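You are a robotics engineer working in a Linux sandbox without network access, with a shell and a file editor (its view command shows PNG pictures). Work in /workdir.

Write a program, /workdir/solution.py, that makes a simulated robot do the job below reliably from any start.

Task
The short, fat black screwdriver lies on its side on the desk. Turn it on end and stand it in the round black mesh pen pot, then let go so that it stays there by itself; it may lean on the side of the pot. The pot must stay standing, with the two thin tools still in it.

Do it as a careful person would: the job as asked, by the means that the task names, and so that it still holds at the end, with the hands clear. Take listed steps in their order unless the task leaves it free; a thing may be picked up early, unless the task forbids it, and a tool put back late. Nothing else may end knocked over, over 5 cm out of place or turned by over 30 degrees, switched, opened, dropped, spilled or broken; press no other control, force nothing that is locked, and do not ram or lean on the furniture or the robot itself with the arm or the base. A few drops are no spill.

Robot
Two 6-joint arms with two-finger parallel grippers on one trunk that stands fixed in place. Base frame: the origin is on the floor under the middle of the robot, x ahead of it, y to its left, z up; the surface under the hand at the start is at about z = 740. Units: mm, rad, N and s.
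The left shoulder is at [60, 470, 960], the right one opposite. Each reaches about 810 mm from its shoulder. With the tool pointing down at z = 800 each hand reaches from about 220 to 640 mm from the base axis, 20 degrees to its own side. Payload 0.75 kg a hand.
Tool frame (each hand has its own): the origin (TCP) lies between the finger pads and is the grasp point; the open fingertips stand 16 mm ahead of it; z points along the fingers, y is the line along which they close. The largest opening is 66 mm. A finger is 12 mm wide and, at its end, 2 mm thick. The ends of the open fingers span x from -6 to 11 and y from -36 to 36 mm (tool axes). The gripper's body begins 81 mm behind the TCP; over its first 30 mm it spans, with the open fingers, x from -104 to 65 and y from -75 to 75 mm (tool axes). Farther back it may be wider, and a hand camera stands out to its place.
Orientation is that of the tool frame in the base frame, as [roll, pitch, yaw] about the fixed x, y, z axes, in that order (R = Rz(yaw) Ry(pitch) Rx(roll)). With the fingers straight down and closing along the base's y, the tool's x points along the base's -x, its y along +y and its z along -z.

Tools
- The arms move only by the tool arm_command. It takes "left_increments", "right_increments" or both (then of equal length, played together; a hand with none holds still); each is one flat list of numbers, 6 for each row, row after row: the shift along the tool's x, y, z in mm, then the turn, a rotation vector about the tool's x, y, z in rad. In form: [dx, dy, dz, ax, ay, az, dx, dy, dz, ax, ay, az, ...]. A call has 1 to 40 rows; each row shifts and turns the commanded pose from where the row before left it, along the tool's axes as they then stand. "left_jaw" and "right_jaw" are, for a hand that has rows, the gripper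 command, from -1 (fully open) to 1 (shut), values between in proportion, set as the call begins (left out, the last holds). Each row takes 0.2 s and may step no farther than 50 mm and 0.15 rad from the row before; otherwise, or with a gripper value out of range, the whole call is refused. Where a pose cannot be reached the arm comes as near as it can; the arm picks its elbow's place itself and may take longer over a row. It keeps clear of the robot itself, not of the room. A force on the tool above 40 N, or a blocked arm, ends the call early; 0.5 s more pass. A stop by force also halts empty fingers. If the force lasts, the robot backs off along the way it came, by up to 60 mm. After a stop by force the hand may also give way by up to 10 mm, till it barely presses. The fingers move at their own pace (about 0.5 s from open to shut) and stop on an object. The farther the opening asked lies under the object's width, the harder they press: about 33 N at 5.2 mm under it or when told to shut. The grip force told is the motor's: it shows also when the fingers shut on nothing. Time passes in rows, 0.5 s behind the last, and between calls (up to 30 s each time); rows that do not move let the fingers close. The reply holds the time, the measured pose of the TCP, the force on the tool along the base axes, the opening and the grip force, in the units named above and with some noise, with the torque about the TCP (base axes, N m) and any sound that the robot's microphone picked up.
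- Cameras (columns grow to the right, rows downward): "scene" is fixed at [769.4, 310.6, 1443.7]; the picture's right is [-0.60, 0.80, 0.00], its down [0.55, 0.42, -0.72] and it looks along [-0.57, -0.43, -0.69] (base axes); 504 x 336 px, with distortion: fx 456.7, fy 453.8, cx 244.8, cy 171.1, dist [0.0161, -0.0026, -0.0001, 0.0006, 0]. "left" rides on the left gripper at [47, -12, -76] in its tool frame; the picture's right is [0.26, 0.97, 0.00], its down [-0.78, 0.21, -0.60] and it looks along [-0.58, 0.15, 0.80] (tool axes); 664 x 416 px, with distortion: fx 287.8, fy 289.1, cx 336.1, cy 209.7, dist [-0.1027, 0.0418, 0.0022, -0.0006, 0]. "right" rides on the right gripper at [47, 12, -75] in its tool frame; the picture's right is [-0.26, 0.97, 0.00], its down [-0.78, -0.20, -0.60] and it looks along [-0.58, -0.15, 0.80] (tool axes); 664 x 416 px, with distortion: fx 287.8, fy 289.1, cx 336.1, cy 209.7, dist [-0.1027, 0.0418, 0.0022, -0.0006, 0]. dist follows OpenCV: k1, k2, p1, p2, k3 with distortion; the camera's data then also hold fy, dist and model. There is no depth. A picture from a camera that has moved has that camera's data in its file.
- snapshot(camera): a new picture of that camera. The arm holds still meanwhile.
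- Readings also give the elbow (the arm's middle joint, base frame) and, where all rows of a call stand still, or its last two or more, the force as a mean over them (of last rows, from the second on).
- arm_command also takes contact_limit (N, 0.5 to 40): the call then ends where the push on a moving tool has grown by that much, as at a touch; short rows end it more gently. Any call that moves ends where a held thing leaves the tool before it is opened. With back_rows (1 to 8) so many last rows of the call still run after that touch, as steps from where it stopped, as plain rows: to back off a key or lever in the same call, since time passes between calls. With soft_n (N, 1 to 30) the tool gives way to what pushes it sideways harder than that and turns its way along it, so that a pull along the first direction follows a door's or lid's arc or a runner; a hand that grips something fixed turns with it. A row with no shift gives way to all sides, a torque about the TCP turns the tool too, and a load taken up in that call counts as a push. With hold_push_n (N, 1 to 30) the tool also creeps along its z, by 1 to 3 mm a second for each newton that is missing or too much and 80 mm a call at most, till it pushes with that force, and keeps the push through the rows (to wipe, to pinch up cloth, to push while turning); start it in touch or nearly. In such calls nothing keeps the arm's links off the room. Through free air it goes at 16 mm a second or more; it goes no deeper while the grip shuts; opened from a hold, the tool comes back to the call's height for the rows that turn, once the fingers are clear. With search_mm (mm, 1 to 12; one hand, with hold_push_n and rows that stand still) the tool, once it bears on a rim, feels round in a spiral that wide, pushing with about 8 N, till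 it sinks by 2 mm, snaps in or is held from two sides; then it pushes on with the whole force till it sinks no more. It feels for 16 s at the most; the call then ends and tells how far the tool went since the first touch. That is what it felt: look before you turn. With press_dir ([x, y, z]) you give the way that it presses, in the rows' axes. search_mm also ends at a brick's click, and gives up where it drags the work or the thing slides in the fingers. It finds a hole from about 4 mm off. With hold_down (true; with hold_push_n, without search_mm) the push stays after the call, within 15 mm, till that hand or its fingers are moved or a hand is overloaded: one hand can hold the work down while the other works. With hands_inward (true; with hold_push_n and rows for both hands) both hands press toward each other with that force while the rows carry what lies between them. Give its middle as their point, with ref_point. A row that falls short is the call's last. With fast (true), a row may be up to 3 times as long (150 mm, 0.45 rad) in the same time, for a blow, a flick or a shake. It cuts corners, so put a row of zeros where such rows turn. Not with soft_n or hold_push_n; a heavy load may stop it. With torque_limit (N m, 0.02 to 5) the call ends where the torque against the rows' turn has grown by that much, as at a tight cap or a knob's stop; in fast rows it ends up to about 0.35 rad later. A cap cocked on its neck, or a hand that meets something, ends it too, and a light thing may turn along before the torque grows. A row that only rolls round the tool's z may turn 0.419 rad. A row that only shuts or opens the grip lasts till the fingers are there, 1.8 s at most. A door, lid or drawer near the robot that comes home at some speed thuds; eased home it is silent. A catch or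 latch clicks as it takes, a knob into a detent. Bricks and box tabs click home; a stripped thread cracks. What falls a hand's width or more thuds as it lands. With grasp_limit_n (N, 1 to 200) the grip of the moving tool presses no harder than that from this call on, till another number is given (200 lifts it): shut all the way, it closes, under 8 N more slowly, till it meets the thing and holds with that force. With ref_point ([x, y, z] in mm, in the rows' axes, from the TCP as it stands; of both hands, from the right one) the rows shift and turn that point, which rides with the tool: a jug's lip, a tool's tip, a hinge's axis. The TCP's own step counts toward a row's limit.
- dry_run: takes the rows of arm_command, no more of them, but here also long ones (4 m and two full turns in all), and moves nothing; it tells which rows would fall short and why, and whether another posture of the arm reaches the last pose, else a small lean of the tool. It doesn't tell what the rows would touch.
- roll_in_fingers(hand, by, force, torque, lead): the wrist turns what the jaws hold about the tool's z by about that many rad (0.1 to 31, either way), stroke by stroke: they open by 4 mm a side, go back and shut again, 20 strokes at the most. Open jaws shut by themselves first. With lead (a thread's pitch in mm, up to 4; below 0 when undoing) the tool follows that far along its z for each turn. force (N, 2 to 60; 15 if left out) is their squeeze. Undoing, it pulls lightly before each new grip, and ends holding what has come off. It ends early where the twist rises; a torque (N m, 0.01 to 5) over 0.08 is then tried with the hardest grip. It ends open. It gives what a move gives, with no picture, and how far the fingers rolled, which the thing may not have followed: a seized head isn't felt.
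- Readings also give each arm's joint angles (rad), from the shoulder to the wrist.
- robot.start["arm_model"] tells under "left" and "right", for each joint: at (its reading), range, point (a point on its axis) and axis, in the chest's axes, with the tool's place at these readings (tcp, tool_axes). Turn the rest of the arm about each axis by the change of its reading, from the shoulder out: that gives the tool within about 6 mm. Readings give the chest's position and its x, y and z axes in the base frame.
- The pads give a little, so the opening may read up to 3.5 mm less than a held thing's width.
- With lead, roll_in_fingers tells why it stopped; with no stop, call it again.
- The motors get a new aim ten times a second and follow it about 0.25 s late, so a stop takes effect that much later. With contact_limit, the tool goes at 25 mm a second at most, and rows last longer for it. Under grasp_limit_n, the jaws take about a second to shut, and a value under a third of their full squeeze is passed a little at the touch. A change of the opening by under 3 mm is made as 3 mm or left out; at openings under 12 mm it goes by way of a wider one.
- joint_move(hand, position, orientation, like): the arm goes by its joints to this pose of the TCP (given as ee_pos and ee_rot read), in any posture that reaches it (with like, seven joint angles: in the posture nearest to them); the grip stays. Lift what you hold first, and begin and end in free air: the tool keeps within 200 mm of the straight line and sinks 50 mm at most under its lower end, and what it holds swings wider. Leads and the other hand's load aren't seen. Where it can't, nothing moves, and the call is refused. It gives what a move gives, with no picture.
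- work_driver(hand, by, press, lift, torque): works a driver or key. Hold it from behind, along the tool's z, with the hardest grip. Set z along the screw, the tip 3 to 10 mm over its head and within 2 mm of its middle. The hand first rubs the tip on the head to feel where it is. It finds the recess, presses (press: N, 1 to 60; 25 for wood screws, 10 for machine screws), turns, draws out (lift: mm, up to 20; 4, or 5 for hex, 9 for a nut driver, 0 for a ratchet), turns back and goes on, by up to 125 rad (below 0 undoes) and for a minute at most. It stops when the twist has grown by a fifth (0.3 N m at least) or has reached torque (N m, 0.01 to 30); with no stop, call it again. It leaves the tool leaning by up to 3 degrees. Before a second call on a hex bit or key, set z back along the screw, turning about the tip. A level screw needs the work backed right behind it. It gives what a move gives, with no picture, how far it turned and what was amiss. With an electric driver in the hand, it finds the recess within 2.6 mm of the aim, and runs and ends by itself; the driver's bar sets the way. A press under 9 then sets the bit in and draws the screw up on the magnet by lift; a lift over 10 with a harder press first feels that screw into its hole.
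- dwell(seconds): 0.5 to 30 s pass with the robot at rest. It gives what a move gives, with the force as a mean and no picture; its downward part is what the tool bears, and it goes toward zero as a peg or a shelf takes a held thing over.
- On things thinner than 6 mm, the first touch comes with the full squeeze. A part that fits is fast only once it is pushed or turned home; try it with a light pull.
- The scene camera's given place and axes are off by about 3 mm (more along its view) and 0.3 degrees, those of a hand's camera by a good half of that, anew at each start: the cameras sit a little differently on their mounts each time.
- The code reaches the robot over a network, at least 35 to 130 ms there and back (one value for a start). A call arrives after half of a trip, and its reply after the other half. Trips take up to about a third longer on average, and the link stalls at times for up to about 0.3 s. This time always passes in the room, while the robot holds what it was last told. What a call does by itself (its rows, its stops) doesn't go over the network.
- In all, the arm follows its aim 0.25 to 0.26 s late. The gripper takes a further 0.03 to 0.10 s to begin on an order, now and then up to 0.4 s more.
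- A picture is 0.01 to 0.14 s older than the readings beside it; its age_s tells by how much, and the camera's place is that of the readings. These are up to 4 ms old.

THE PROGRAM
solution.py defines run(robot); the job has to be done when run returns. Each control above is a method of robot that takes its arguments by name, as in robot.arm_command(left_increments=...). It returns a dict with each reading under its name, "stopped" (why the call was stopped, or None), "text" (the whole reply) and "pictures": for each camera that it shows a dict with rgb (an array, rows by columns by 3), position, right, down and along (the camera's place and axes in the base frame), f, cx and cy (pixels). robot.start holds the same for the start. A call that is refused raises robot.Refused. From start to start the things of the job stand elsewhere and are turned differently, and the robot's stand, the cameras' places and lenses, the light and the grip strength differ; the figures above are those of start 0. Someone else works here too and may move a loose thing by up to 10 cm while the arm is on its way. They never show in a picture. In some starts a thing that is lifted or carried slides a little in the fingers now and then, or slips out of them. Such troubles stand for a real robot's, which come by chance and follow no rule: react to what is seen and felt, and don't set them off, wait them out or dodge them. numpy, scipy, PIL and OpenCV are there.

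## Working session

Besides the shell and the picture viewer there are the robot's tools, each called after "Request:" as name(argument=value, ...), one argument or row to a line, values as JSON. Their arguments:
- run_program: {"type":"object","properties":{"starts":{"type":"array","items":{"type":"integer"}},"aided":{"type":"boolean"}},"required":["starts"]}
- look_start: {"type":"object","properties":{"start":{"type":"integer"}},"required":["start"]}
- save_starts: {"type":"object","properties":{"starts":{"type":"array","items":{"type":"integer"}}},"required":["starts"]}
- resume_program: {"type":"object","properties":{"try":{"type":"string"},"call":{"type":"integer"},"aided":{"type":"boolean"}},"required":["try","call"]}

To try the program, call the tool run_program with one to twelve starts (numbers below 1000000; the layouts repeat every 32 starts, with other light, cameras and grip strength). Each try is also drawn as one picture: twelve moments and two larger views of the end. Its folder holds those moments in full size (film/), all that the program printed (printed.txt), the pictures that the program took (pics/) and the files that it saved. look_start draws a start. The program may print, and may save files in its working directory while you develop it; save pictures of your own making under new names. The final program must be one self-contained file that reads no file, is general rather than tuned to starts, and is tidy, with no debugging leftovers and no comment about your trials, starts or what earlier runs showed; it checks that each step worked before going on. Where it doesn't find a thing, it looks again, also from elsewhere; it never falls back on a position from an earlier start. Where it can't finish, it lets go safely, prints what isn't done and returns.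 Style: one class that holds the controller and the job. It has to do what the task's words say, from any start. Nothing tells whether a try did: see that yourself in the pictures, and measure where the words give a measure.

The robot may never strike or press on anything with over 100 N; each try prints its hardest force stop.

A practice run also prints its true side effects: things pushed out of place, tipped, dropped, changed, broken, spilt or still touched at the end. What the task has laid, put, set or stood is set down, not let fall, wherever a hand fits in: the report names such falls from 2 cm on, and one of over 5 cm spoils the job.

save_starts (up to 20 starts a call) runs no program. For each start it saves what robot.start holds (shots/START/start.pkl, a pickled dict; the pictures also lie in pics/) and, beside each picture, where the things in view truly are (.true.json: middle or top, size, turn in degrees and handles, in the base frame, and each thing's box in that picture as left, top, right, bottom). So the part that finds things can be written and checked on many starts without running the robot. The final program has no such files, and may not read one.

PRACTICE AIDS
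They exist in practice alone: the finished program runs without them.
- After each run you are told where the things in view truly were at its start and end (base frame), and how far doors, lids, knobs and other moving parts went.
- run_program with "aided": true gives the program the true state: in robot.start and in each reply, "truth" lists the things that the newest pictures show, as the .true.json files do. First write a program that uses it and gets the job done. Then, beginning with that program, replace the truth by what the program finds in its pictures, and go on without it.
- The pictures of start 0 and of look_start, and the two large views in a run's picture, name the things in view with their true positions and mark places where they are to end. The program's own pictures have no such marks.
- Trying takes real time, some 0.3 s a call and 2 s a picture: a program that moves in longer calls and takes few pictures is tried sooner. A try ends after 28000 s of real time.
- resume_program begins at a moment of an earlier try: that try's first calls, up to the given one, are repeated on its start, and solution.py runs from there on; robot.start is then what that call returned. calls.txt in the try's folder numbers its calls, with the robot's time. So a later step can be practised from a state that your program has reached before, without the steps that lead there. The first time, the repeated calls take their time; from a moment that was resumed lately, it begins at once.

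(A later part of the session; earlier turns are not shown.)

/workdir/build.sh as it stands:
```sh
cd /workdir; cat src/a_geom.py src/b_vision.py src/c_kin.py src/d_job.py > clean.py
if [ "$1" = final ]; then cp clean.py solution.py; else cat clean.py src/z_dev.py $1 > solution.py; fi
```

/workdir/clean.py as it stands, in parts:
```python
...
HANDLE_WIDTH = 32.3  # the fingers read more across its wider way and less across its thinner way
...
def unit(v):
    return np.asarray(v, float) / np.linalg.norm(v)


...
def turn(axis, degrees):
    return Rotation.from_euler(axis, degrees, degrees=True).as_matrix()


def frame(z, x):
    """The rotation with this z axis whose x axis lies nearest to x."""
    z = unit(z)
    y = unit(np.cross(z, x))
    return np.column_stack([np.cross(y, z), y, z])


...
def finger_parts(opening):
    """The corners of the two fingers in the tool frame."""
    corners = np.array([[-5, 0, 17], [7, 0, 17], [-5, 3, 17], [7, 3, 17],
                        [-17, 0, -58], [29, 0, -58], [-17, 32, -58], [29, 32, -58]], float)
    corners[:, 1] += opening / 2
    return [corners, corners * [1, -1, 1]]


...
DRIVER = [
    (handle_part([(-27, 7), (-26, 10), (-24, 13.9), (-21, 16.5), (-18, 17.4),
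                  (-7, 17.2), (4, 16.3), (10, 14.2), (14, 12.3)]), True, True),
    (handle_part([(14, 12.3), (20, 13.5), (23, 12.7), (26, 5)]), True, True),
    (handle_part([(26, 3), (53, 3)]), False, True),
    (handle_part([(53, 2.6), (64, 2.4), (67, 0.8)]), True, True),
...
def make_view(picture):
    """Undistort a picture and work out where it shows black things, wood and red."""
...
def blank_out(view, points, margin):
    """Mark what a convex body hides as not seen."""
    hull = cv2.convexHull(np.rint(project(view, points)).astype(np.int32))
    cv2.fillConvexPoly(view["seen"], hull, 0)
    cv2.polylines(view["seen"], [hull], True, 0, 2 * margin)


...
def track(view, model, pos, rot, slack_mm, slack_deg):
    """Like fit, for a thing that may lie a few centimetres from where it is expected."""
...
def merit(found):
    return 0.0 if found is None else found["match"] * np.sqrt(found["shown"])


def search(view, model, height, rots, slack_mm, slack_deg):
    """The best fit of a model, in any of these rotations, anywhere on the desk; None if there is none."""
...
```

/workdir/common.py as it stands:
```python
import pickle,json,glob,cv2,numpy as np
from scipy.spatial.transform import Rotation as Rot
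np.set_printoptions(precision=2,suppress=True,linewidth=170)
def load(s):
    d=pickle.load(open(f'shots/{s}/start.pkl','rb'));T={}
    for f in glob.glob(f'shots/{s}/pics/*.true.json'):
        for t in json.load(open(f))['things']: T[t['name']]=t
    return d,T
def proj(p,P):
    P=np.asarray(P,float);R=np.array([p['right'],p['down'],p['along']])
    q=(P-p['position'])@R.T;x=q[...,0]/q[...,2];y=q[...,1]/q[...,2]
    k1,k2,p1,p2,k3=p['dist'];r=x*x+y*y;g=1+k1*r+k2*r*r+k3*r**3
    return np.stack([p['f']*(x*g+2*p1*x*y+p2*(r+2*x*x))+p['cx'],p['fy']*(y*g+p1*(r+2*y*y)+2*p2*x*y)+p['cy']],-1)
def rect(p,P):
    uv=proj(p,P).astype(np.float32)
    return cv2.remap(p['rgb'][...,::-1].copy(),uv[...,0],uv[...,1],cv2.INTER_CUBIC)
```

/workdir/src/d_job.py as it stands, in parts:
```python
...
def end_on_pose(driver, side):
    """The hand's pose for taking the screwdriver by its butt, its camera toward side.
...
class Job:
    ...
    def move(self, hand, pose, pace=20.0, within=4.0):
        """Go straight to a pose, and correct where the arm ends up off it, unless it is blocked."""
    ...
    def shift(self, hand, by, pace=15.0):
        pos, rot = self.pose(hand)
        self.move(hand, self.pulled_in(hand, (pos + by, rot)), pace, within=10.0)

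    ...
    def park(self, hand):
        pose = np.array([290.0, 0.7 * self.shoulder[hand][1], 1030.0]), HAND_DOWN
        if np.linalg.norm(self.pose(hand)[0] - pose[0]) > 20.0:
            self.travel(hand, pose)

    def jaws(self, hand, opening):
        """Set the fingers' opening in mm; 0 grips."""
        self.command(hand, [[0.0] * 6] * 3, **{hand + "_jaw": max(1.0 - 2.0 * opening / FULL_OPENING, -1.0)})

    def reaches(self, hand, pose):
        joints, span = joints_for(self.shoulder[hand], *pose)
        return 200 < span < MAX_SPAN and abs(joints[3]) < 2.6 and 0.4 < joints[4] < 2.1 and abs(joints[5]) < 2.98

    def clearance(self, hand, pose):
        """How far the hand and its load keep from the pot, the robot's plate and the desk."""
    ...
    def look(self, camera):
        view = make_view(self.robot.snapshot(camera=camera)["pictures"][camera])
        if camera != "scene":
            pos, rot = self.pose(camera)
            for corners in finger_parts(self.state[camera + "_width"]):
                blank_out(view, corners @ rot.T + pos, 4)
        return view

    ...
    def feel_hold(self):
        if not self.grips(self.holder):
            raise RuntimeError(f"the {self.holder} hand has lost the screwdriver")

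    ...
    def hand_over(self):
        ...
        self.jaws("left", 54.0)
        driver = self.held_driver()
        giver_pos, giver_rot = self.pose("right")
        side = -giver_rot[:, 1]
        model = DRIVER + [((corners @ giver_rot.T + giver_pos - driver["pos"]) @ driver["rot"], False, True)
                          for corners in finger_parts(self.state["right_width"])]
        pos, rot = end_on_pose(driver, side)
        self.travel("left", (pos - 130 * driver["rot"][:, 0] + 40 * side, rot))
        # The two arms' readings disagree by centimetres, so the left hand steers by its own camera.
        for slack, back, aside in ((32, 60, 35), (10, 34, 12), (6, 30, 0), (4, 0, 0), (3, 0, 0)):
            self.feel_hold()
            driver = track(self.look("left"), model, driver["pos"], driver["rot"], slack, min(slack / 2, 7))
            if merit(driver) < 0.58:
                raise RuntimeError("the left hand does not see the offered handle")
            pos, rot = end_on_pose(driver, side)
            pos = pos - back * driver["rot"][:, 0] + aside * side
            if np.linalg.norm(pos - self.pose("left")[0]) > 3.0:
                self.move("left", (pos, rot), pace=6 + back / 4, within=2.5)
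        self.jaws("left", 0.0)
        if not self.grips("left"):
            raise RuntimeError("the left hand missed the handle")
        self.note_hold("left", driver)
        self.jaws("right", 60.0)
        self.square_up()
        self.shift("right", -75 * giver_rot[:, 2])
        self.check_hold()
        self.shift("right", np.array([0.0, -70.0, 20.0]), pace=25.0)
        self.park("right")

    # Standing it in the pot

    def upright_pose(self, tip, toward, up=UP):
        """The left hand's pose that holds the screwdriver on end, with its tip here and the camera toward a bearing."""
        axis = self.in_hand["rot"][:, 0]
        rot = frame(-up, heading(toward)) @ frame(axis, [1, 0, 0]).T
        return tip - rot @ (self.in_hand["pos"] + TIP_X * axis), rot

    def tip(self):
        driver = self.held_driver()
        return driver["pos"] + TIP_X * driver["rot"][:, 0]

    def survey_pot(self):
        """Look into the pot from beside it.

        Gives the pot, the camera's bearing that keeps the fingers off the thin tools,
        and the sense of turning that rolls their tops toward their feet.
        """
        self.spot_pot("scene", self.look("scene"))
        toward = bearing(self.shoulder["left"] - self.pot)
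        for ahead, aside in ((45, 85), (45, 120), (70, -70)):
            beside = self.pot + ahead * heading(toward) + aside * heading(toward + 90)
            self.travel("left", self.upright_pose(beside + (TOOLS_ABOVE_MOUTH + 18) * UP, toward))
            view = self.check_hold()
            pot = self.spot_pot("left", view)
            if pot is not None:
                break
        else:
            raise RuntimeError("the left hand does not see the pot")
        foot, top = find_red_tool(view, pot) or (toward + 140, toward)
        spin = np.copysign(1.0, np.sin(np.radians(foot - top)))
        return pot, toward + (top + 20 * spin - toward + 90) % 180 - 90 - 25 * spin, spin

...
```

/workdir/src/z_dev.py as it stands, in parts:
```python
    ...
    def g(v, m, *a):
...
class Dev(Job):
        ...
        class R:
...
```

```bash
cd /workdir && ./lg 23 1033 | sed -n 48,72p; ./lg 23 1033 | sed -n 186,215p
```

```text
 #15 track check_hold right[11] drv [306.1 -126.9 784] az -14 el -0 m 0.98 s 0.73 d [0.9 -1.3 5.4]
 hold right [0.9 -1.1 4.3] [-77.5 3.8 -11.9]
 travel r t35.5 12 [384.7 -63.6 791.3] err [2.3 0.2 3.3] 0.1 F [-10.8 -16.2 1.2] w 30.4
 travel r t39.1 15 [382 -64.3 895.4] err [-0.4 -0.5 -5] 0.9 F [14.5 8.6 -9.1] w 30.1
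 [12] TRUE drv [421.9 -77 922.7] tilt 81 pot [430 100] 0
 #16 track check_hold right[12] drv [380.9 -61.7 895.6] az -73 el -61 m 0.84 s 0.68 d [1.3 -1.2 0.6]
 hold right [0.9 -1.1 4.3] [-77.5 3.8 -11.9]
 jaws left 54.0 54.1 0.1
 travel l t44.0 14 [314.1 -4.6 1020.4] err [-3.5 -3.9 -6.9] 1.4 F [-6.3 16.0 -3.1] w 54.1
 move l t44.8 1 [317.9 -3.2 1023.6] err [0.3 -2.5 -3.7] 0.3 F [7.3 -18.8 2.4] w 54.1
 [13] TRUE drv [422.1 -77.8 922.7] tilt 81 pot [430 100] 0
 #17 track hand_over left[13] drv [395 -75.9 945.7] az -75 el -62 m 0.37 s 0.89 d [15.5 -15.3 50.6]
Setback: the left hand does not see the offered handle
 travel l t49.9 14 [289.7 328.9 1031.4] err [-0.3 -0.2 1.4] 1.6 F [11.4 -8.1 3.3] w 54.1
 travel r t51.6 3 [382.8 -64.3 901.4] err [0.4 -0.5 1] 0.2 F [-8.2 -4.7 -3.1] w 30.1
 [14] TRUE drv [422.1 -76.8 928.7] tilt 80 pot [430 100] 0
 #18 track check_hold right[14] drv [381.3 -61.4 901.6] az -71 el -62 m 0.85 s 0.72 d [0.9 -0.9 0.6]
 hold right [0.9 -1.1 4.3] [-77.5 3.8 -11.9]
 jaws left 54.0 54.1 0.0
 travel l t56.3 14 [313.7 -3.8 1029.2] err [-2.3 -1.1 -4.8] 1.0 F [-6.4 16.0 -3.2] w 54.1
 [15] TRUE drv [422.1 -76.8 930.7] tilt 80 pot [430 100] 0
 #19 track hand_over left[15] drv [433 -89.2 913.7] az -72 el -61 m 0.37 s 0.91 d [52.7 -29 11.9]
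Setback: the left hand does not see the offered handle
 travel l t61.4 14 [290.7 329.8 1032.9] err [0.7 0.7 2.9] 0.9 F [7.6 -5.3 -0.8] w 54.1
 travel r t64.5 11 [371.1 -81 791.7] err [-0.6 0.8 -2.6] 0.5 F [12.9 12.8 -7.5] w 29.0
 travel r t163.5 15 [381.7 -68 895.4] err [-1.4 -1.3 -4] 0.7 F [15.0 6.9 -8.8] w 30.2
 [38] TRUE drv [421.1 -76.2 923.9] tilt 76 pot [430 100] 0
 #42 track check_hold right[38] drv [379.1 -61.7 897.2] az -71 el -60 m 0.85 s 0.75 d [0.5 -0.5 1.2]
 hold right [2.8 -0.6 6.9] [-77 -0.3 -13]
 jaws left 54.0 54.1 0.1
 travel l t168.4 15 [315 -9.6 1018.4] err [-2 -5.1 -8.2] 1.0 F [-6.7 16.9 -4.2] w 54.1
 move l t169.3 1 [316.5 -6.7 1024.2] err [-0.5 -2.2 -2.4] 0.2 F [8.0 -19.5 3.7] w 54.1
 [39] TRUE drv [421.1 -77.2 924.9] tilt 76 pot [430 100] 0
 #43 track hand_over left[39] drv [422.6 -78.5 927.5] az -80 el -65 m 0.66 s 0.85 d [44 -17.2 31.3]
 move l t171.1 5 [383.2 -55.4 1005] err [-0.7 1.9 4.7] 0.3 F [-14.1 23.3 -7.8] w 54.1
 move l t171.9 1 [384.4 -56.6 999.6] err [0.5 0.7 -0.7] 0.5 F [-12.7 21.1 -3.9] w 54.1
 [40] TRUE drv [421.1 -77.2 924.9] tilt 76 pot [430 100] 0
 #44 track hand_over left[40] drv [422.3 -79.7 925.7] az -84 el -65 m 0.80 s 1.00 d [-0.3 -1.2 -1.8]
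 move l t173.2 3 [408.4 -61.6 975.3] err [-0.2 -0.1 0.4] 0.4 F [-16.4 26.9 -7.5] w 54.1
 [41] TRUE drv [421.1 -77.2 925.7] tilt 76 pot [430 100] 0
 #45 track hand_over left[41] drv [421.6 -80.5 925.6] az -83 el -65 m 0.75 s 1.00 d [-0.7 -0.8 -0.2]
 move l t174.1 1 [419.1 -59.8 970.3] err [0.2 -0 -0.7] 0.3 F [-17.2 27.6 -8.2] w 54.1
 [42] TRUE drv [421.1 -77.2 925.9] tilt 76 pot [430 100] 0
 #46 track hand_over left[42] drv [421.3 -80.2 926.5] az -82 el -65 m 0.87 s 1.00 d [-0.3 0.3 0.9]
 move l t175.8 5 [420.8 -71.8 944.5] err [0.7 0.2 -0.2] 0.3 F [-15.5 25.9 -2.7] w 54.1
 [43] TRUE drv [421.1 -77.2 925.9] tilt 76 pot [430 100] 0
 #47 track hand_over left[43] drv [420.7 -80.5 926.3] az -82 el -65 m 0.69 s 1.00 d [-0.6 -0.3 -0.2]
 jaws left 0.0 35.5 24.1
 hold left [7.8 0.8 18.5] [15.4 0.1 74.6]
 jaws right 60.0 60.2 0.1
 move r t180.4 6 [406.8 -133.1 917.4] err [-1.7 3.7 -2.3] 0.6 F [12.0 6.6 -8.1] w 60.2
 [44] TRUE drv [422.1 -79.4 925.9] tilt 76 pot [430 100] 0
 #48 track check_hold left[44] drv [421 -81.4 930] az -88 el -64 m 0.68 s 0.68 d [0.3 0.4 3.7]
 hold left [6.7 -1.3 15.2] [18.2 -0.8 71.8]
 move r t182.0 3 [407.5 -202.8 939.3] err [0.7 0.3 1.9] 0.5 F [13.8 4.9 -5.7] w 60.2
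```

```bash
cd /workdir && ls runs/023_start1033/pics | head -50 | tr '\n' ' '; cat t21.py; cat vis.py; cat mont.py
```

```text
000_left.json 000_left.png 000_right.json 000_right.png 000_scene.json 000_scene.png 001_scene.json 001_scene.png 006_right.json 006_right.png 007_scene.json 007_scene.png 009_right.json 009_right.png 011_right.json 011_right.png 015_scene.json 015_scene.png 018_right.json 018_right.png 019_scene.json 019_scene.png 021_right.json 021_right.png 023_right.json 023_right.png 026_right.json 026_right.png 033_right.json 033_right.png 037_right.json 037_right.png 042_left.json 042_left.png 047_right.json 047_right.png 051_left.json 051_left.png 057_right.json 057_right.png 070_right.json 070_right.png 074_scene.json 074_scene.png 077_right.json 077_right.png 078_scene.json 078_scene.png 081_right.json 081_right.png import re,glob,numpy as np
for f in sorted(glob.glob('runs/01[123]_*/dev.txt')):
    out=[]
    for l in open(f):
        m=re.search(r'track (check_hold|hand_over) (\w)\w+\[(\d+)\].* m (\S+) s (\S+)',l)
        if m: out.append(('%s%d'%(m[2].upper() if m[1]=='check_hold' else 'h',round(100*float(m[4])*float(m[5])**.5))))
    print(f[5:16],' '.join(out))
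from common import *
from mont import mont
exec(open('src/a_geom.py').read()+open('src/b_vision.py').read())
def hview(st,c):
    v=make_view(st['pictures'][c])
    if c!='scene':
        p=np.array(st[c+'_ee_pos']);R=Rot.from_euler('xyz',st[c+'_ee_rot']).as_matrix()
        for f in finger_parts(st[c+'_width']): blank_out(v,f@R.T+p,5)
    return v
def draw(v,items,size=330,crop=True):
    g=np.clip(v['warmth']*200+20,0,255).astype(np.uint8);im=np.dstack([g,g,g]);im[v['seen']==0,0]=110
    k=4;im=cv2.resize(im,None,fx=k,fy=k,interpolation=cv2.INTER_LINEAR);al=[]
    for m,f in items:
        P,N=outline(v,m,f['pos'],f['rot'],2.);uv=(project(v,P)+.5)*k-.5;al.append(uv)
    al=np.vstack(al);c=(al.min(0)+al.max(0))/2;w=int(min(np.ptp(al,axis=0).max()*1.35+20,2500))
    for u in al: cv2.circle(im,tuple(np.rint(u).astype(int).tolist()),max(1,w//280),(0,0,255),-1)
    return cv2.resize(cv2.getRectSubPix(im,(w,w),tuple(c.tolist())),(size,size),interpolation=cv2.INTER_AREA)
import sys,cv2,numpy as np
def mont(files,out,cols,scale=1.0,labels=None):
    ims=[cv2.imread(f) if isinstance(f,str) else f for f in files]
    ims=[cv2.resize(i,None,fx=scale,fy=scale,interpolation=cv2.INTER_AREA if scale<1 else cv2.INTER_CUBIC) for i in ims]
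    h=max(i.shape[0] for i in ims);w=max(i.shape[1] for i in ims)
    rows=(len(ims)+cols-1)//cols
    M=np.zeros((rows*h,cols*w,3),np.uint8)
    for k,i in enumerate(ims):
        r,c=divmod(k,cols);M[r*h:r*h+i.shape[0],c*w:c*w+i.shape[1]]=i
        l=labels[k] if labels else (files[k][-26:] if isinstance(files[k],str) else str(k))
        cv2.putText(M,l,(c*w+3,r*h+12),0,0.45,(0,255,0),1)
    cv2.imwrite(out,M)
if __name__=='__main__':
    mont(sys.argv[4:],sys.argv[1],int(sys.argv[2]),float(sys.argv[3]))
```

```bash
cd /workdir && python3 mont.py m.png 2 1.0 runs/023_start1033/pics/042_left.png runs/023_start1033/pics/051_left.png && python3 - <<'E'
import cv2,numpy as np
im=cv2.imread('/workdir/runs/023_start1033/fits.png')
def t(i,im=im): r,c=divmod(i,7); return im[r*240:r*240+240,c*240:c*240+240]
im2=cv2.imread('/workdir/runs/023_start105/fits.png')
a=np.hstack([t(17),t(19),t(30),t(32),t(43)]);b=np.hstack([t(i,im2) for i in (10,11,12,13,14)])
m=cv2.imread('/workdir/m.png'); m=cv2.resize(m,(1200,int(m.shape[0]*1200/m.shape[1])))
cv2.imwrite('/workdir/m.png',np.vstack([m,a,b]))
E
```

```text
(no output)
```

View /workdir/m.png

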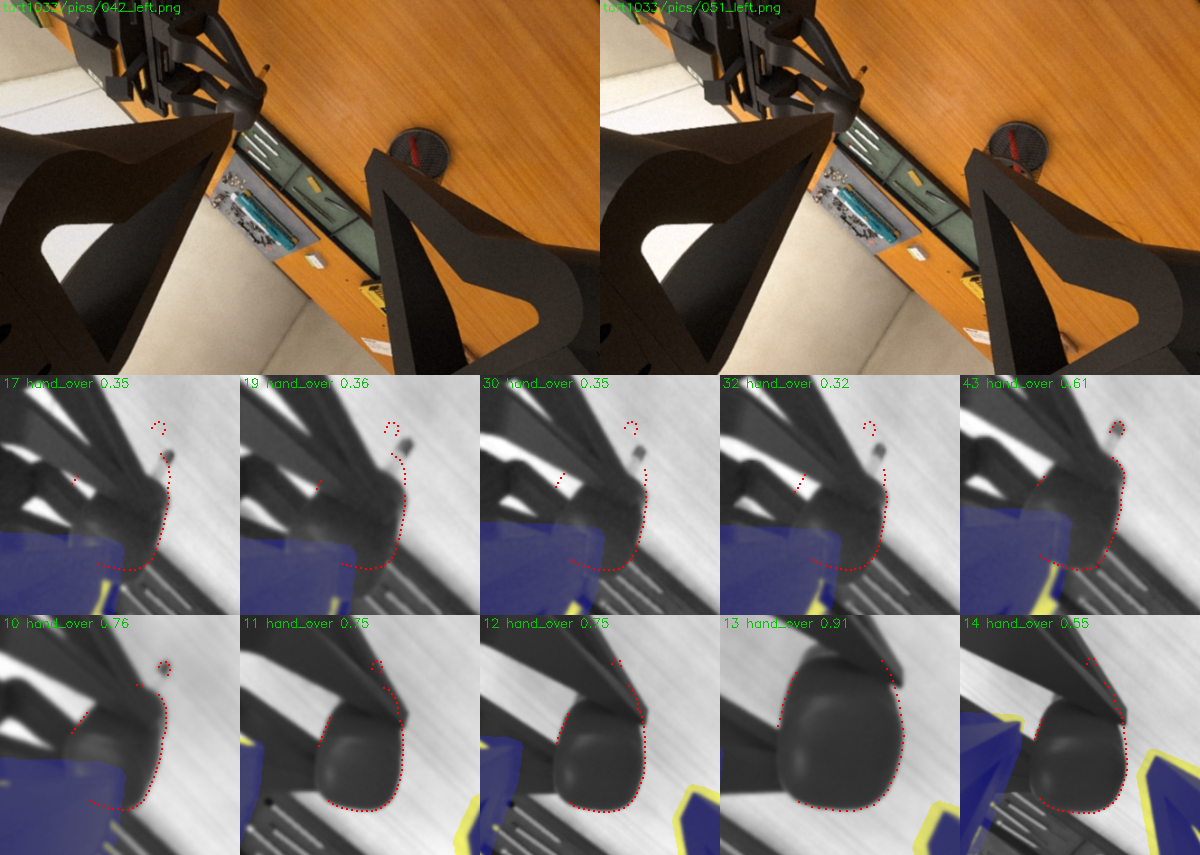

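```bash
cd /workdir && cat > t30.py <<'E'
import re,glob,pickle,sys,time
exec(open('clean.py').read())
np.set_printoptions(precision=1,suppress=True,linewidth=200)
def pose(st,h): return np.array(st[h+'_ee_pos'],float),Rotation.from_euler('xyz',st[h+'_ee_rot']).as_matrix()
def hview(st,c):
    v=make_view(st['pictures'][c]);p,R=pose(st,c)
    for f in finger_parts(st[c+'_width']): blank_out(v,f@R.T+p,4)
    return v
def cases(pattern):
    for d in sorted(glob.glob(pattern)):
        try: log=pickle.load(open(d+'/log.pkl','rb'))
        except Exception: continue
        hold=None;fresh=False;true=None
        for l in open(d+'/dev.txt'):
            m=re.search(r'hold right \[(.*?)\] \[(.*?)\]',l)
            if m: hold=(np.array(m[1].split(),float),np.sin(np.radians(np.array(m[2].split(),float))));fresh=True
            m=re.search(r'TRUE drv \[(.*?)\]',l)
            if m: true=np.array(m[1].split(),float)
            m=re.search(r'track hand_over left\[(\d+)\]',l)
            if m and fresh:
                fresh=False;st=log[int(m[1])][1]
                gp,gR=pose(st,'right');axis=unit(hold[1]);pads=[0,1,0]
                thin=pads if st['right_width']<HANDLE_WIDTH else np.cross(axis,pads)
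                thin=np.array(thin,float);thin-=axis*(thin@axis)
                drv={'pos':gp+gR@hold[0],'rot':gR@frame(thin,axis)}
                model=DRIVER+[((c@gR.T+gp-drv['pos'])@drv['rot'],False,True) for c in finger_parts(st['right_width'])]
                yield d[5:],int(m[1]),hview(st,'left'),model,drv,true
if __name__=='__main__':
  for name,i,v,model,drv,true in cases(sys.argv[1]):
    a=track(v,model,drv['pos'],drv['rot'],32,7)
    t=time.time()
    fs=[track(v,model,drv['pos'],drv['rot']@turn(ax,d),32,7) for ax,d in (('y',0),('y',-12),('y',12),('z',-12),('z',12))]
    b=max(fs,key=merit)
    ang=lambda f,g: np.degrees(np.arccos(min(f['rot'][:,0]@g['rot'][:,0],1)))
    print(name,i,'old %.2f'%merit(a),a['pos']-true if true is not None else '', '%.0f'%ang(a,drv),'| new %.2f'%merit(b),b['pos']-true if true is not None else '','%.0f'%ang(b,drv),np.array([merit(f)*100 for f in fs]).round(),'%.1fs'%(time.time()-t))
E
python3 t30.py 'runs/02[0-3]_*'; python3 t30.py 'runs/01[468]_*'
```

```text
020_start1033 8 old 0.80 [-1.  -2.2  4.6] 6 | new 0.81 [ 3.2 -3.5  0.8] 7 [80. 59. 80. 81. 63.] 0.3s
023_start1033 13 old 0.35 [-23.3   0.4  19.2] 2 | new 0.55 [-14.2  -3.6   8.8] 12 [35. 55. 31. 44. 27.] 0.3s
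023_start1033 15 old 0.36 [  8.7 -11.7 -15. ] 1 | new 0.55 [ 16.6 -12.  -19.2] 10 [36. 55. 26. 32. 28.] 0.3s
023_start1033 26 old 0.48 [ 12.4  -8.3 -10.3] 7 | new 0.48 [ 12.4  -8.3 -10.3] 7 [48. 48. 36. 37. 45.] 0.3s
023_start1033 28 old 0.50 [ 13.2 -10.1 -14.1] 1 | new 0.63 [ 4.1 -3.   0.8] 7 [50. 48. 18. 38. 63.] 0.3s
023_start1033 39 old 0.49 [ 12.2  -8.6 -11.3] 7 | new 0.62 [ 0.3 -0.8  4.1] 7 [49. 53. 51. 37. 62.] 0.3s
023_start105 8 old 0.76 [ 0.2 -1.   3.1] 7 | new 0.77 [ 1.5 -1.4  2.1] 7 [76. 38. 75. 77. 65.] 0.3s
023_start105 14 old 0.73 [ 0.6 -0.8  3.1] 7 | new 0.73 [ 0.6 -0.8  3.1] 7 [73. 45. 71. 69. 63.] 0.3s
023_start105 30 old 0.94 [ 3.4  2.2 -1.5] 7 | new 0.94 [ 3.4  2.2 -1.5] 7 [94. 67. 85. 88. 72.] 0.3s
023_start35 22 old 0.98 [ 1.5 -0.9 -9.1] 6 | new 0.98 [ 1.8 -1.  -9.4] 6 [98. 98. 98. 83. 94.] 0.2s
023_start43 8 old 0.89 [  3.7 -14.   -3.5] 6 | new 0.90 [  4.  -13.8  -3.4] 4 [89. 87. 88. 89. 90.] 0.3s
023_start73 8 old 0.91 [0.2 1.1 2. ] 6 | new 0.91 [0.2 1.1 2. ] 6 [91. 88. 89. 69. 78.] 0.3s
014_start26 8 old 0.85 [ -0.3 -10.9   0.8] 5 | new 0.85 [ -0.3 -10.9   0.8] 5 [85. 83. 75. 74. 71.] 0.3s
014_start27 8 old 0.90 [ 2.3 -3.6 -3.2] 3 | new 0.98 [ 2.9 -3.2 -2.9] 7 [90. 91. 91. 76. 98.] 0.3s
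014_start28 14 old 1.00 [ 1.1  2.4 -2.7] 2 | new 1.00 [ 1.1  2.4 -2.7] 2 [100.  89. 100.  86. 100.] 0.3s
014_start29 12 old 1.00 [-2.8 -6.7  2.4] 2 | new 1.00 [-2.8 -6.7  2.4] 2 [100. 100. 100. 100. 100.] 0.3s
014_start30 8 old 1.00 [ 8.6  8.1 -4.1] 5 | new 1.00 [ 8.6  8.1 -4.1] 5 [100.  70. 100.  83.  98.] 0.3s
014_start31 8 old 0.95 [ 8.3 17.7 -8.2] 6 | new 1.00 [ 8.4 17.7 -8.3] 6 [ 95.  84. 100.  76.  94.] 0.3s
016_start33 8 old 1.00 [-4.9  6.9 -7. ] 10 | new 1.00 [-4.9  6.9 -7. ] 10 [100.  75.  91. 100.  92.] 0.3s
016_start34 8 old 0.86 [-5.1 -3.4 -3.3] 4 | new 0.86 [-5.1 -3.4 -3.3] 4 [86. 81. 85. 84. 85.] 0.3s
016_start35 8 old 1.00 [ 0.7 -2.5 -4.6] 6 | new 1.00 [ 0.7 -2.5 -4.6] 6 [100. 100. 100. 100. 100.] 0.4s
016_start37 8 old 0.87 [ 4.9 -0.7 -3.1] 5 | new 0.89 [ 4.8 -0.7 -3. ] 5 [87. 74. 89. 62. 86.] 0.3s
016_start40 14 old 0.98 [ 3.9  6.  -2. ] 5 | new 0.98 [ 3.9  6.  -2. ] 5 [98. 54. 98. 97. 88.] 0.3s
016_start41 8 old 0.21 [-23.2  -4.9   6.9] 1 | new 0.32 [-20.5   0.   12.7] 13 [21. 31. 21. 24. 32.] 0.3s
016_start41 10 old 0.32 [-40.6  -0.9  25. ] 2 | new 0.64 [-5.3 -2.9  3.6] 8 [32. 26. 64. 50. 42.] 0.3s
016_start41 21 old 1.00 [-2.8  2.1 -1. ] 8 | new 1.00 [-2.8  2.1 -1. ] 8 [100.  74. 100.  91.  92.] 0.4s
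016_start43 21 old 0.98 [ 2.3 -4.   3.6] 4 | new 0.98 [ 2.3 -4.   3.6] 4 [98. 96. 96. 85. 93.] 0.3s
016_start44 8 old 1.00 [-0.7 -1.3 -3.8] 2 | new 1.00 [-0.7 -1.3 -3.8] 2 [100. 100. 100.  96.  96.] 0.3s
018_start32 8 old 0.92 [  0.8   3.2 -13.5] 7 | new 0.92 [  0.8   3.2 -13.5] 7 [92. 85. 85. 84. 84.] 0.2s
018_start36 8 old 0.98 [ -2.6 -11.1   3.9] 2 | new 1.00 [ -2.2 -11.5   3.5] 4 [ 98. 100.  98.  98.  96.] 0.2s
018_start38 8 old 0.96 [4.4 2.6 0.5] 2 | new 0.96 [4.4 2.6 0.5] 2 [96. 96. 96. 88. 95.] 0.4s
018_start39 8 old 0.98 [  4.1  -2.3 -16.1] 7 | new 1.00 [  4.2  -1.6 -15. ] 6 [ 98.  94.  98.  97. 100.] 0.4s
018_start41 12 old 0.65 [-11.7  15.1  15.9] 0 | new 0.95 [-1.   2.7 -1.6] 8 [65. 65. 52. 95. 58.] 0.4s
018_start42 23 old 1.00 [ 0.8 -5.8  4.7] 1 | new 1.00 [ 0.8 -5.8  4.7] 1 [100. 100. 100.  84.  98.] 0.3s
```

```bash
cd /workdir && for r in "16 41" "18 41"; do ./lg $r | grep -E -B1 "hand_over|Setback" | grep -v "^--" | cut -c1-130; echo; done; python3 - <<'E'
import re,glob
for f in sorted(glob.glob('runs/0[12][0-9]_*/dev.txt')):
    if int(f[5:8])<13: continue
    out=[]
    for l in open(f):
        m=re.search(r'track (hand_over) (\w)\w+\[(\d+)\].* m (\S+) s (\S+)',l)
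        if m: out.append('%d'%round(100*float(m[4])*float(m[5])**.5))
    if out and min(map(int,out))<80: print(f[5:18],' '.join(out))
E
```

```text
 [8] TRUE drv [460.7 -74.6 867.9] tilt 61 pot [430 100] 0
 #9 track hand_over left[8] drv [422.3 -71.6 846.5] az -70 el -61 m 0.07 s 1.00 d [2 -11.6 6.8]
Setback: the left hand does not see the offered handle
 [10] TRUE drv [456.9 -73.9 862.9] tilt 61 pot [430 100] 0
 #11 track hand_over left[10] drv [420 -71.2 845.4] az -70 el -61 m 0.08 s 1.00 d [0.6 -11.3 5]
Setback: the left hand does not see the offered handle
 [21] TRUE drv [379 -94.9 905.4] tilt 54 pot [430 100] 0
 #21 track hand_over left[21] drv [373.3 -90.4 907] az -121 el -62 m 0.98 s 1.00 d [32 -30.8 6.1]
 [22] TRUE drv [379 -94.9 905.4] tilt 54 pot [430 100] 0
 #22 track hand_over left[22] drv [376.3 -94.1 905.2] az -122 el -62 m 1.00 s 1.00 d [3 -3.7 -1.8]
 [23] TRUE drv [379 -94.9 905.4] tilt 54 pot [430 100] 0
 #23 track hand_over left[23] drv [375.9 -94.6 905.5] az -122 el -62 m 1.00 s 1.00 d [-0.3 -0.4 0.3]
 [24] TRUE drv [379 -94.9 905.4] tilt 54 pot [430 100] 0
 #24 track hand_over left[24] drv [375.2 -94.6 905.8] az -123 el -62 m 1.00 s 0.98 d [-0.7 -0 0.3]

 #5 track pick_up right[3] drv [334.4 -207 749.8] az 1 el -6 m 0.02 s 0.87 d [-1.1 32.7 3.4]
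Setback: the screwdriver is not under the hand
 [12] TRUE drv [375 -94.9 904.4] tilt 56 pot [430 100] 0
 #16 track hand_over left[12] drv [373.2 -91.1 904.1] az -126 el -62 m 1.00 s 1.00 d [33.9 -30 4.4]
 [13] TRUE drv [375 -95.6 904.4] tilt 56 pot [430 100] 0
 #17 track hand_over left[13] drv [372.6 -93.9 903.4] az -128 el -62 m 0.98 s 1.00 d [-0.7 -2.8 -0.7]
 [14] TRUE drv [375 -95.6 904.4] tilt 56 pot [430 100] 0
 #18 track hand_over left[14] drv [371.9 -94.4 904] az -129 el -62 m 1.00 s 1.00 d [-0.7 -0.5 0.6]
 [15] TRUE drv [374.2 -95.6 904.4] tilt 56 pot [430 100] 0
 #19 track hand_over left[15] drv [371.6 -95 904.3] az -129 el -62 m 0.98 s 1.00 d [-0.3 -0.6 0.3]
 [16] TRUE drv [374.2 -95.6 904.4] tilt 56 pot [430 100] 0
 #20 track hand_over left[16] drv [370.7 -94.9 905.1] az -129 el -62 m 0.98 s 1.00 d [-0.8 0.2 0.8]

013_start26/d 40 33 38 33 38 42 52 41 91 96 100 94
016_start34/d 85 98 98 74
016_start41/d 7 8 98 100 100 99
017_start41/d 85 82 86 98 67
020_start1033 80 85 94 98 77
023_start1033 35 35 35 33 61 80 75 87 69
023_start105/ 76 75 75 91 55 75 77 79 93 69 86 88 92 95 92
023_start73/d 87 89 91 91 72
```

```bash
cd /workdir && cp clean.py v2_clean.py && python3 - <<'E'
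s=open('src/d_job.py').read()
a=s.index("        # The two arms' readings disagree by centimetres, so the left hand steers")
b=s.index('        self.jaws("left", 0.0)\n')
s=s[:a]+'''        driver = self.await_offer(model, driver)
        for back, aside, slack in ((60, 35, 10), (34, 12, 6), (30, 0, 4), (0, 0, 3)):
            self.near_butt(driver, side, back, aside)
            self.feel_hold()
            driver = track(self.look("left"), model, driver["pos"], driver["rot"], slack, slack / 2)
            if merit(driver) < (0.58 if back else 0.45):
                raise RuntimeError("the left hand has lost sight of the handle")
        self.near_butt(driver, side, 0, 0)
'''+s[b:]
s=s.replace('''        self.park("right")

    # Standing it in the pot
''','''        self.park("right")

    def await_offer(self, model, awaited):
        """Find the offered screwdriver with the left hand's camera.

        The two arms' readings may disagree by centimetres; then the right hand brings it nearer to the awaited pose.
        """
        driver = self.spot_offer(model, awaited)
        way = (awaited["pos"] - driver["pos"]) * [1, 1, 0]
        if np.linalg.norm(way) > 25.0:
            way *= min(40.0 / np.linalg.norm(way), 1.0)
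            pos, rot = self.pose("right")
            if self.reaches("right", (pos + way, rot)) and self.clearance("right", (pos + way, rot)) > 20.0:
                self.shift("right", way)
                driver = self.spot_offer(model, awaited)
        if merit(driver) < 0.58:
            raise RuntimeError("the left hand does not see the offered handle")
        return driver

    def spot_offer(self, model, awaited):
        self.feel_hold()
        view = self.look("left")
        tilts = [np.eye(3)] + [turn(axis, degrees) for axis in "yz" for degrees in (-12, 12)]
        return max((track(view, model, awaited["pos"], awaited["rot"] @ tilt, 32, 7) for tilt in tilts), key=merit)

    def near_butt(self, driver, side, back, aside):
        """Bring the left hand to the offered butt, or this far behind it and toward side."""
        pos, rot = end_on_pose(driver, side)
        pos = pos - back * driver["rot"][:, 0] + aside * side
        if np.linalg.norm(pos - self.pose("left")[0]) > 3.0:
            self.move("left", (pos, rot), pace=6 + back / 4, within=2.5)

    # Standing it in the pot
''')
open('src/d_job.py','w').write(s)
E
sh build.sh && python3 -c "import solution" && awk 'length>120' clean.py; diff v2_clean.py clean.py | wc -l
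```

```text
51
```

Request:
run_program(
  starts=[1033,105,137,169,201,63],
  aided=true,
)

```text
start 1033: the program ran to its end; ended at 135 s after 115 calls; force stops 0; side effects: none; picture: runs/024_start1033/film.png
truly, at the start (base frame, mm): stubby screwdriver middle [341.0, -209.0, 756.0], turned -9.0 degrees; pen pot middle [430.0, 100.0, 789.0], turned 90.0 degrees; fibreglass brush middle [419.0, 109.0, 803.0], turned 90.0 degrees; pin vice middle [441.0, 92.0, 803.0], turned 90.0 degrees; axle punch middle [622.0, 104.0, 746.0], turned 117.0 degrees; brass wheel gauge middle [629.0, 42.0, 745.0], turned 78.0 degrees; black tool tray middle [650.0, 74.0, 749.0], turned 95.0 degrees; tweezer arm middle [672.0, 73.0, 747.0], turned to 0.0 degrees (shut 0.0, open 5.0); jeweller's screwdriver middle [626.0, -83.0, 746.0], turned 93.0 degrees; steel tweezers middle [677.0, 76.0, 747.0], turned 99.0 degrees; jeweller's screwdriver middle [650.0, -69.0, 746.0], turned 97.0 degrees
truly, at the end (base frame, mm): stubby screwdriver middle [427.0, 109.0, 792.0], turned -164.0 degrees; pen pot middle [428.0, 109.0, 789.0], turned 89.0 degrees; fibreglass brush middle [412.0, 117.0, 803.0], turned 77.0 degrees; pin vice middle [446.0, 99.0, 804.0], turned 76.0 degrees; lid middle [590.0, -400.0, 813.0], turned 90.0 degrees; glue bottle cap middle [560.0, -500.0, 820.0], turned 90.0 degrees; spray bottle middle [390.0, 675.0, 875.0], turned -180.0 degrees; tin of grey paint middle [590.0, -400.0, 775.0], turned 90.0 degrees; glue bottle middle [560.0, -500.0, 783.0], turned 90.0 degrees
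truly, parts that move: tweezer arm turns from 0 (shut) to 5 (open) degrees: 0 at the start, 0 to 0 on the way, 0 at the end; right catch of the spares tub turns from 0 (shut) to 90 (open) degrees: -0 at the start, -0 to -0 on the way, -0 at the end
PLAN ('right', (12, 0, 0))
Setback: the right arm stopped in row 5 (right hand): the held thing left the tool; the commanded pose is now
PLAN ('right', (12, 0, 0))
Setback: the right arm stopped in row 5 (right hand): the held thing left the tool; the commanded pose is now
PLAN ('right', (12, -8, 0))
GAP 28.6 [426.0, 103.0, 823.0]
GAP -1.7 [427.0, 105.0, 792.0]
BLOB 0.99
Done: the screwdriver stands in the pot.

start 105: the program ran to its end; ended at 92 s after 76 calls; force stops 0; side effects: none; picture: runs/024_start105/film.png
truly, at the start (base frame, mm): stubby screwdriver middle [341.0, -209.0, 756.0], turned -9.0 degrees; pen pot middle [430.0, 100.0, 789.0], turned 90.0 degrees; fibreglass brush middle [419.0, 109.0, 803.0], turned 90.0 degrees; pin vice middle [441.0, 92.0, 803.0], turned 90.0 degrees; lid middle [590.0, -400.0, 813.0], turned 90.0 degrees; axle punch middle [622.0, 104.0, 746.0], turned 117.0 degrees; tin of grey paint middle [590.0, -400.0, 775.0], turned 90.0 degrees; glue bottle cap middle [560.0, -500.0, 820.0], turned 90.0 degrees; brass wheel gauge middle [629.0, 42.0, 745.0], turned 78.0 degrees; jeweller's screwdriver middle [626.0, -83.0, 746.0], turned 93.0 degrees; black tool tray middle [650.0, 74.0, 749.0], turned 95.0 degrees
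truly, at the end (base frame, mm): stubby screwdriver middle [431.0, 110.0, 792.0], turned -143.0 degrees; pen pot middle [433.0, 104.0, 789.0], turned 90.0 degrees; fibreglass brush middle [413.0, 114.0, 804.0], turned 111.0 degrees; pin vice middle [445.0, 94.0, 803.0], turned 87.0 degrees; lid middle [590.0, -400.0, 813.0], turned 90.0 degrees; glue bottle cap middle [560.0, -500.0, 820.0], turned 90.0 degrees; spray bottle middle [390.0, 675.0, 875.0], turned -180.0 degrees; tin of grey paint middle [590.0, -400.0, 775.0], turned 90.0 degrees; glue bottle middle [560.0, -500.0, 783.0], turned 90.0 degrees
truly, parts that move: spray bottle trigger turns from 0 (shut) to 20 (open) degrees: -0 at the start, -0 to -0 on the way, -0 at the end; right catch of the spares tub turns from 0 (shut) to 90 (open) degrees: -0 at the start, -0 to -0 on the way, -0 at the end; left catch of the spares tub turns from 0 (shut) to 90 (open) degrees: -0 at the start, -0 to -0 on the way, -0 at the end; tweezer arm turns from 0 (shut) to 5 (open) degrees: 0 at the start, 0 to 0 on the way, 0 at the end
PLAN ('right', (12, 0, 0))
GAP 28.7 [428.0, 101.0, 823.0]
GAP -1.7 [429.0, 104.0, 792.0]
BLOB 1.00
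Done: the screwdriver stands in the pot.

start 137: the program ran to its end; ended at 88 s after 75 calls; force stops 0; side effects: none; picture: runs/024_start137/film.png
truly, at the start (base frame, mm): stubby screwdriver middle [341.0, -209.0, 756.0], turned -9.0 degrees; pen pot middle [430.0, 100.0, 789.0], turned 90.0 degrees; fibreglass brush middle [419.0, 108.0, 803.0], turned 90.0 degrees; pin vice middle [441.0, 92.0, 803.0], turned 90.0 degrees; axle punch middle [622.0, 104.0, 746.0], turned 117.0 degrees; brass wheel gauge middle [629.0, 42.0, 745.0], turned 78.0 degrees; black tool tray middle [650.0, 74.0, 749.0], turned 95.0 degrees; tweezer arm middle [672.0, 73.0, 747.0], turned to 0.0 degrees (shut 0.0, open 5.0); steel tweezers middle [677.0, 75.0, 747.0], turned 99.0 degrees
truly, at the end (base frame, mm): stubby screwdriver middle [426.0, 111.0, 792.0], turned -141.0 degrees; pen pot middle [429.0, 109.0, 789.0], turned 93.0 degrees; fibreglass brush middle [409.0, 117.0, 804.0], turned 113.0 degrees; pin vice middle [446.0, 102.0, 803.0], turned 114.0 degrees; lid middle [590.0, -400.0, 813.0], turned 90.0 degrees; glue bottle cap middle [560.0, -500.0, 820.0], turned 90.0 degrees; spray bottle middle [390.0, 675.0, 875.0], turned 180.0 degrees; tin of grey paint middle [590.0, -400.0, 775.0], turned 90.0 degrees; glue bottle middle [560.0, -500.0, 783.0], turned 90.0 degrees; degreaser bottle cap middle [420.0, -700.0, 872.0], turned 102.0 degrees
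truly, parts that move: tweezer arm turns from 0 (shut) to 5 (open) degrees: 0 at the start, 0 to 0 on the way, 0 at the end; spray bottle trigger turns from 0 (shut) to 20 (open) degrees: -0 at the start, -0 to -0 on the way, -0 at the end; right catch of the spares tub turns from 0 (shut) to 90 (open) degrees: -0 at the start, -0 to -0 on the way, -0 at the end
PLAN ('right', (12, 0, 0))
GAP 28.6 [426.0, 102.0, 823.0]
GAP -1.3 [427.0, 103.0, 792.0]
BLOB 0.99
Done: the screwdriver stands in the pot.

start 169: the program ran to its end; ended at 88 s after 75 calls; force stops 0; side effects: none; picture: runs/024_start169/film.png
truly, at the start (base frame, mm): stubby screwdriver middle [341.0, -209.0, 756.0], turned -9.0 degrees; pen pot middle [430.0, 100.0, 789.0], turned 90.0 degrees; fibreglass brush middle [419.0, 108.0, 803.0], turned 90.0 degrees; pin vice middle [441.0, 92.0, 803.0], turned 90.0 degrees; lid middle [590.0, -400.0, 813.0], turned 90.0 degrees; glue bottle cap middle [560.0, -500.0, 820.0], turned 90.0 degrees; tin of grey paint middle [590.0, -400.0, 775.0], turned 90.0 degrees; glue bottle middle [560.0, -500.0, 783.0], turned 90.0 degrees; art brush middle [700.0, -385.0, 745.0], turned 98.0 degrees; jeweller's screwdriver middle [626.0, -84.0, 746.0], turned 93.0 degrees; axle punch middle [622.0, 104.0, 746.0], turned 117.0 degrees; spares tub lid middle [755.0, -215.0, 771.0], turned 95.0 degrees; left catch of the spares tub middle [762.0, -281.0, 763.0], turned to -0.0 degrees (shut 0.0, open 90.0); jeweller's screwdriver middle [650.0, -70.0, 746.0], turned 97.0 degrees; brass wheel gauge middle [629.0, 42.0, 745.0], turned 78.0 degrees; jeweller's screwdriver middle [678.0, -85.0, 746.0], turned 91.0 degrees
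truly, at the end (base frame, mm): stubby screwdriver middle [425.0, 110.0, 792.0], turned -172.0 degrees; pen pot middle [426.0, 110.0, 789.0], turned 89.0 degrees; fibreglass brush middle [410.0, 118.0, 803.0], turned 80.0 degrees; pin vice middle [444.0, 99.0, 804.0], turned 78.0 degrees; lid middle [590.0, -400.0, 813.0], turned 90.0 degrees; glue bottle cap middle [560.0, -500.0, 820.0], turned 90.0 degrees; spray bottle middle [390.0, 675.0, 875.0], turned 180.0 degrees; tin of grey paint middle [590.0, -400.0, 775.0], turned 90.0 degrees; glue bottle middle [560.0, -500.0, 783.0], turned 90.0 degrees; degreaser bottle cap middle [420.0, -700.0, 872.0], turned 102.0 degrees
truly, parts that move: left catch of the spares tub turns from 0 (shut) to 90 (open) degrees: -0 at the start, -0 to -0 on the way, -0 at the end; tweezer arm turns from 0 (shut) to 5 (open) degrees: 0 at the start, 0 to 0 on the way, 0 at the end; right catch of the spares tub turns from 0 (shut) to 90 (open) degrees: -0 at the start, -0 to -0 on the way, -0 at the end
PLAN ('right', (12, 0, 0))
GAP 29.5 [427.0, 103.0, 823.0]
GAP -1.0 [426.0, 104.0, 792.0]
BLOB 1.00
Done: the screwdriver stands in the pot.

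start 201: the program ran to its end; ended at 88 s after 76 calls; force stops 0; side effects: none; picture: runs/024_start201/film.png
truly, at the start (base frame, mm): stubby screwdriver middle [341.0, -209.0, 756.0], turned -9.0 degrees; pen pot middle [430.0, 100.0, 789.0], turned 90.0 degrees; fibreglass brush middle [419.0, 108.0, 803.0], turned 90.0 degrees; pin vice middle [441.0, 92.0, 803.0], turned 90.0 degrees; lid middle [590.0, -400.0, 813.0], turned 90.0 degrees; tin of grey paint middle [590.0, -400.0, 775.0], turned 90.0 degrees; glue bottle cap middle [560.0, -500.0, 820.0], turned 90.0 degrees; jeweller's screwdriver middle [626.0, -84.0, 746.0], turned 93.0 degrees; axle punch middle [622.0, 104.0, 746.0], turned 117.0 degrees; brass wheel gauge middle [629.0, 42.0, 745.0], turned 78.0 degrees; jeweller's screwdriver middle [650.0, -70.0, 746.0], turned 97.0 degrees; glue bottle middle [560.0, -500.0, 783.0], turned 90.0 degrees; black tool tray middle [650.0, 74.0, 749.0], turned 95.0 degrees; jeweller's screwdriver middle [678.0, -85.0, 746.0], turned 91.0 degrees; tweezer arm middle [672.0, 73.0, 747.0], turned to 0.0 degrees (shut 0.0, open 5.0); steel tweezers middle [677.0, 75.0, 747.0], turned 99.0 degrees
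truly, at the end (base frame, mm): stubby screwdriver middle [428.0, 110.0, 792.0], turned -152.0 degrees; pen pot middle [430.0, 109.0, 789.0], turned 90.0 degrees; fibreglass brush middle [412.0, 118.0, 804.0], turned 109.0 degrees; pin vice middle [447.0, 100.0, 804.0], turned 81.0 degrees; lid middle [590.0, -400.0, 813.0], turned 90.0 degrees; glue bottle cap middle [560.0, -500.0, 820.0], turned 90.0 degrees; spray bottle middle [390.0, 675.0, 875.0], turned 180.0 degrees; tin of grey paint middle [590.0, -400.0, 775.0], turned 90.0 degrees; glue bottle middle [560.0, -500.0, 783.0], turned 90.0 degrees
truly, parts that move: tweezer arm turns from 0 (shut) to 5 (open) degrees: 0 at the start, 0 to 0 on the way, 0 at the end; right catch of the spares tub turns from 0 (shut) to 90 (open) degrees: -0 at the start, -0 to -0 on the way, -0 at the end
PLAN ('right', (12, 0, 0))
GAP 30.3 [429.0, 102.0, 824.0]
GAP -1.0 [427.0, 105.0, 792.0]
BLOB 0.99
Done: the screwdriver stands in the pot.

start 63: the program ran to its end; ended at 94 s after 78 calls; force stops 0; side effects: none; picture: runs/024_start63/film.png
truly, at the start (base frame, mm): stubby screwdriver middle [317.0, -176.0, 756.0], turned 71.0 degrees; pen pot middle [430.0, 100.0, 789.0], turned 90.0 degrees; fibreglass brush middle [419.0, 108.0, 803.0], turned 90.0 degrees; pin vice middle [441.0, 92.0, 803.0], turned 90.0 degrees; lid middle [590.0, -400.0, 813.0], turned 90.0 degrees; jeweller's screwdriver middle [626.0, -84.0, 746.0], turned 93.0 degrees; tin of grey paint middle [590.0, -400.0, 775.0], turned 90.0 degrees; axle punch middle [622.0, 104.0, 746.0], turned 117.0 degrees; brass wheel gauge middle [629.0, 42.0, 745.0], turned 78.0 degrees; jeweller's screwdriver middle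 [650.0, -70.0, 746.0], turned 97.0 degrees; glue bottle cap middle [560.0, -500.0, 820.0], turned 90.0 degrees; black tool tray middle [650.0, 74.0, 749.0], turned 95.0 degrees; jeweller's screwdriver middle [678.0, -85.0, 746.0], turned 91.0 degrees; tweezer arm middle [672.0, 73.0, 747.0], turned to 0.0 degrees (shut 0.0, open 5.0); steel tweezers middle [677.0, 75.0, 747.0], turned 99.0 degrees; glue bottle middle [560.0, -500.0, 783.0], turned 90.0 degrees
truly, at the end (base frame, mm): stubby screwdriver middle [413.0, 98.0, 791.0], turned -81.0 degrees; pen pot middle [412.0, 111.0, 789.0], turned 87.0 degrees; fibreglass brush middle [405.0, 120.0, 802.0], turned 97.0 degrees; pin vice middle [434.0, 103.0, 806.0], turned 112.0 degrees; lid middle [590.0, -400.0, 813.0], turned 90.0 degrees; glue bottle cap middle [560.0, -500.0, 820.0], turned 90.0 degrees; spray bottle trigger middle [427.0, 675.0, 965.0], turned to -0.0 degrees (shut 0.0, open 20.0); tin of grey paint middle [590.0, -400.0, 775.0], turned 90.0 degrees; glue bottle middle [560.0, -500.0, 783.0], turned 90.0 degrees; spray bottle middle [390.0, 675.0, 875.0], turned 180.0 degrees
truly, parts that move: tweezer arm turns from 0 (shut) to 5 (open) degrees: 0 at the start, 0 to 0 on the way, 0 at the end; spray bottle trigger turns from 0 (shut) to 20 (open) degrees: -0 at the start, -0 to -0 on the way, -0 at the end; right catch of the spares tub turns from 0 (shut) to 90 (open) degrees: -0 at the start, -0 to -0 on the way, -0 at the end
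PLAN ('right', (12, 0, 0))
GAP 28.7 [422.0, 98.0, 826.0]
GAP -8.4 [419.0, 93.0, 791.0]
BLOB 0.99
Done: the screwdriver stands in the pot.
```

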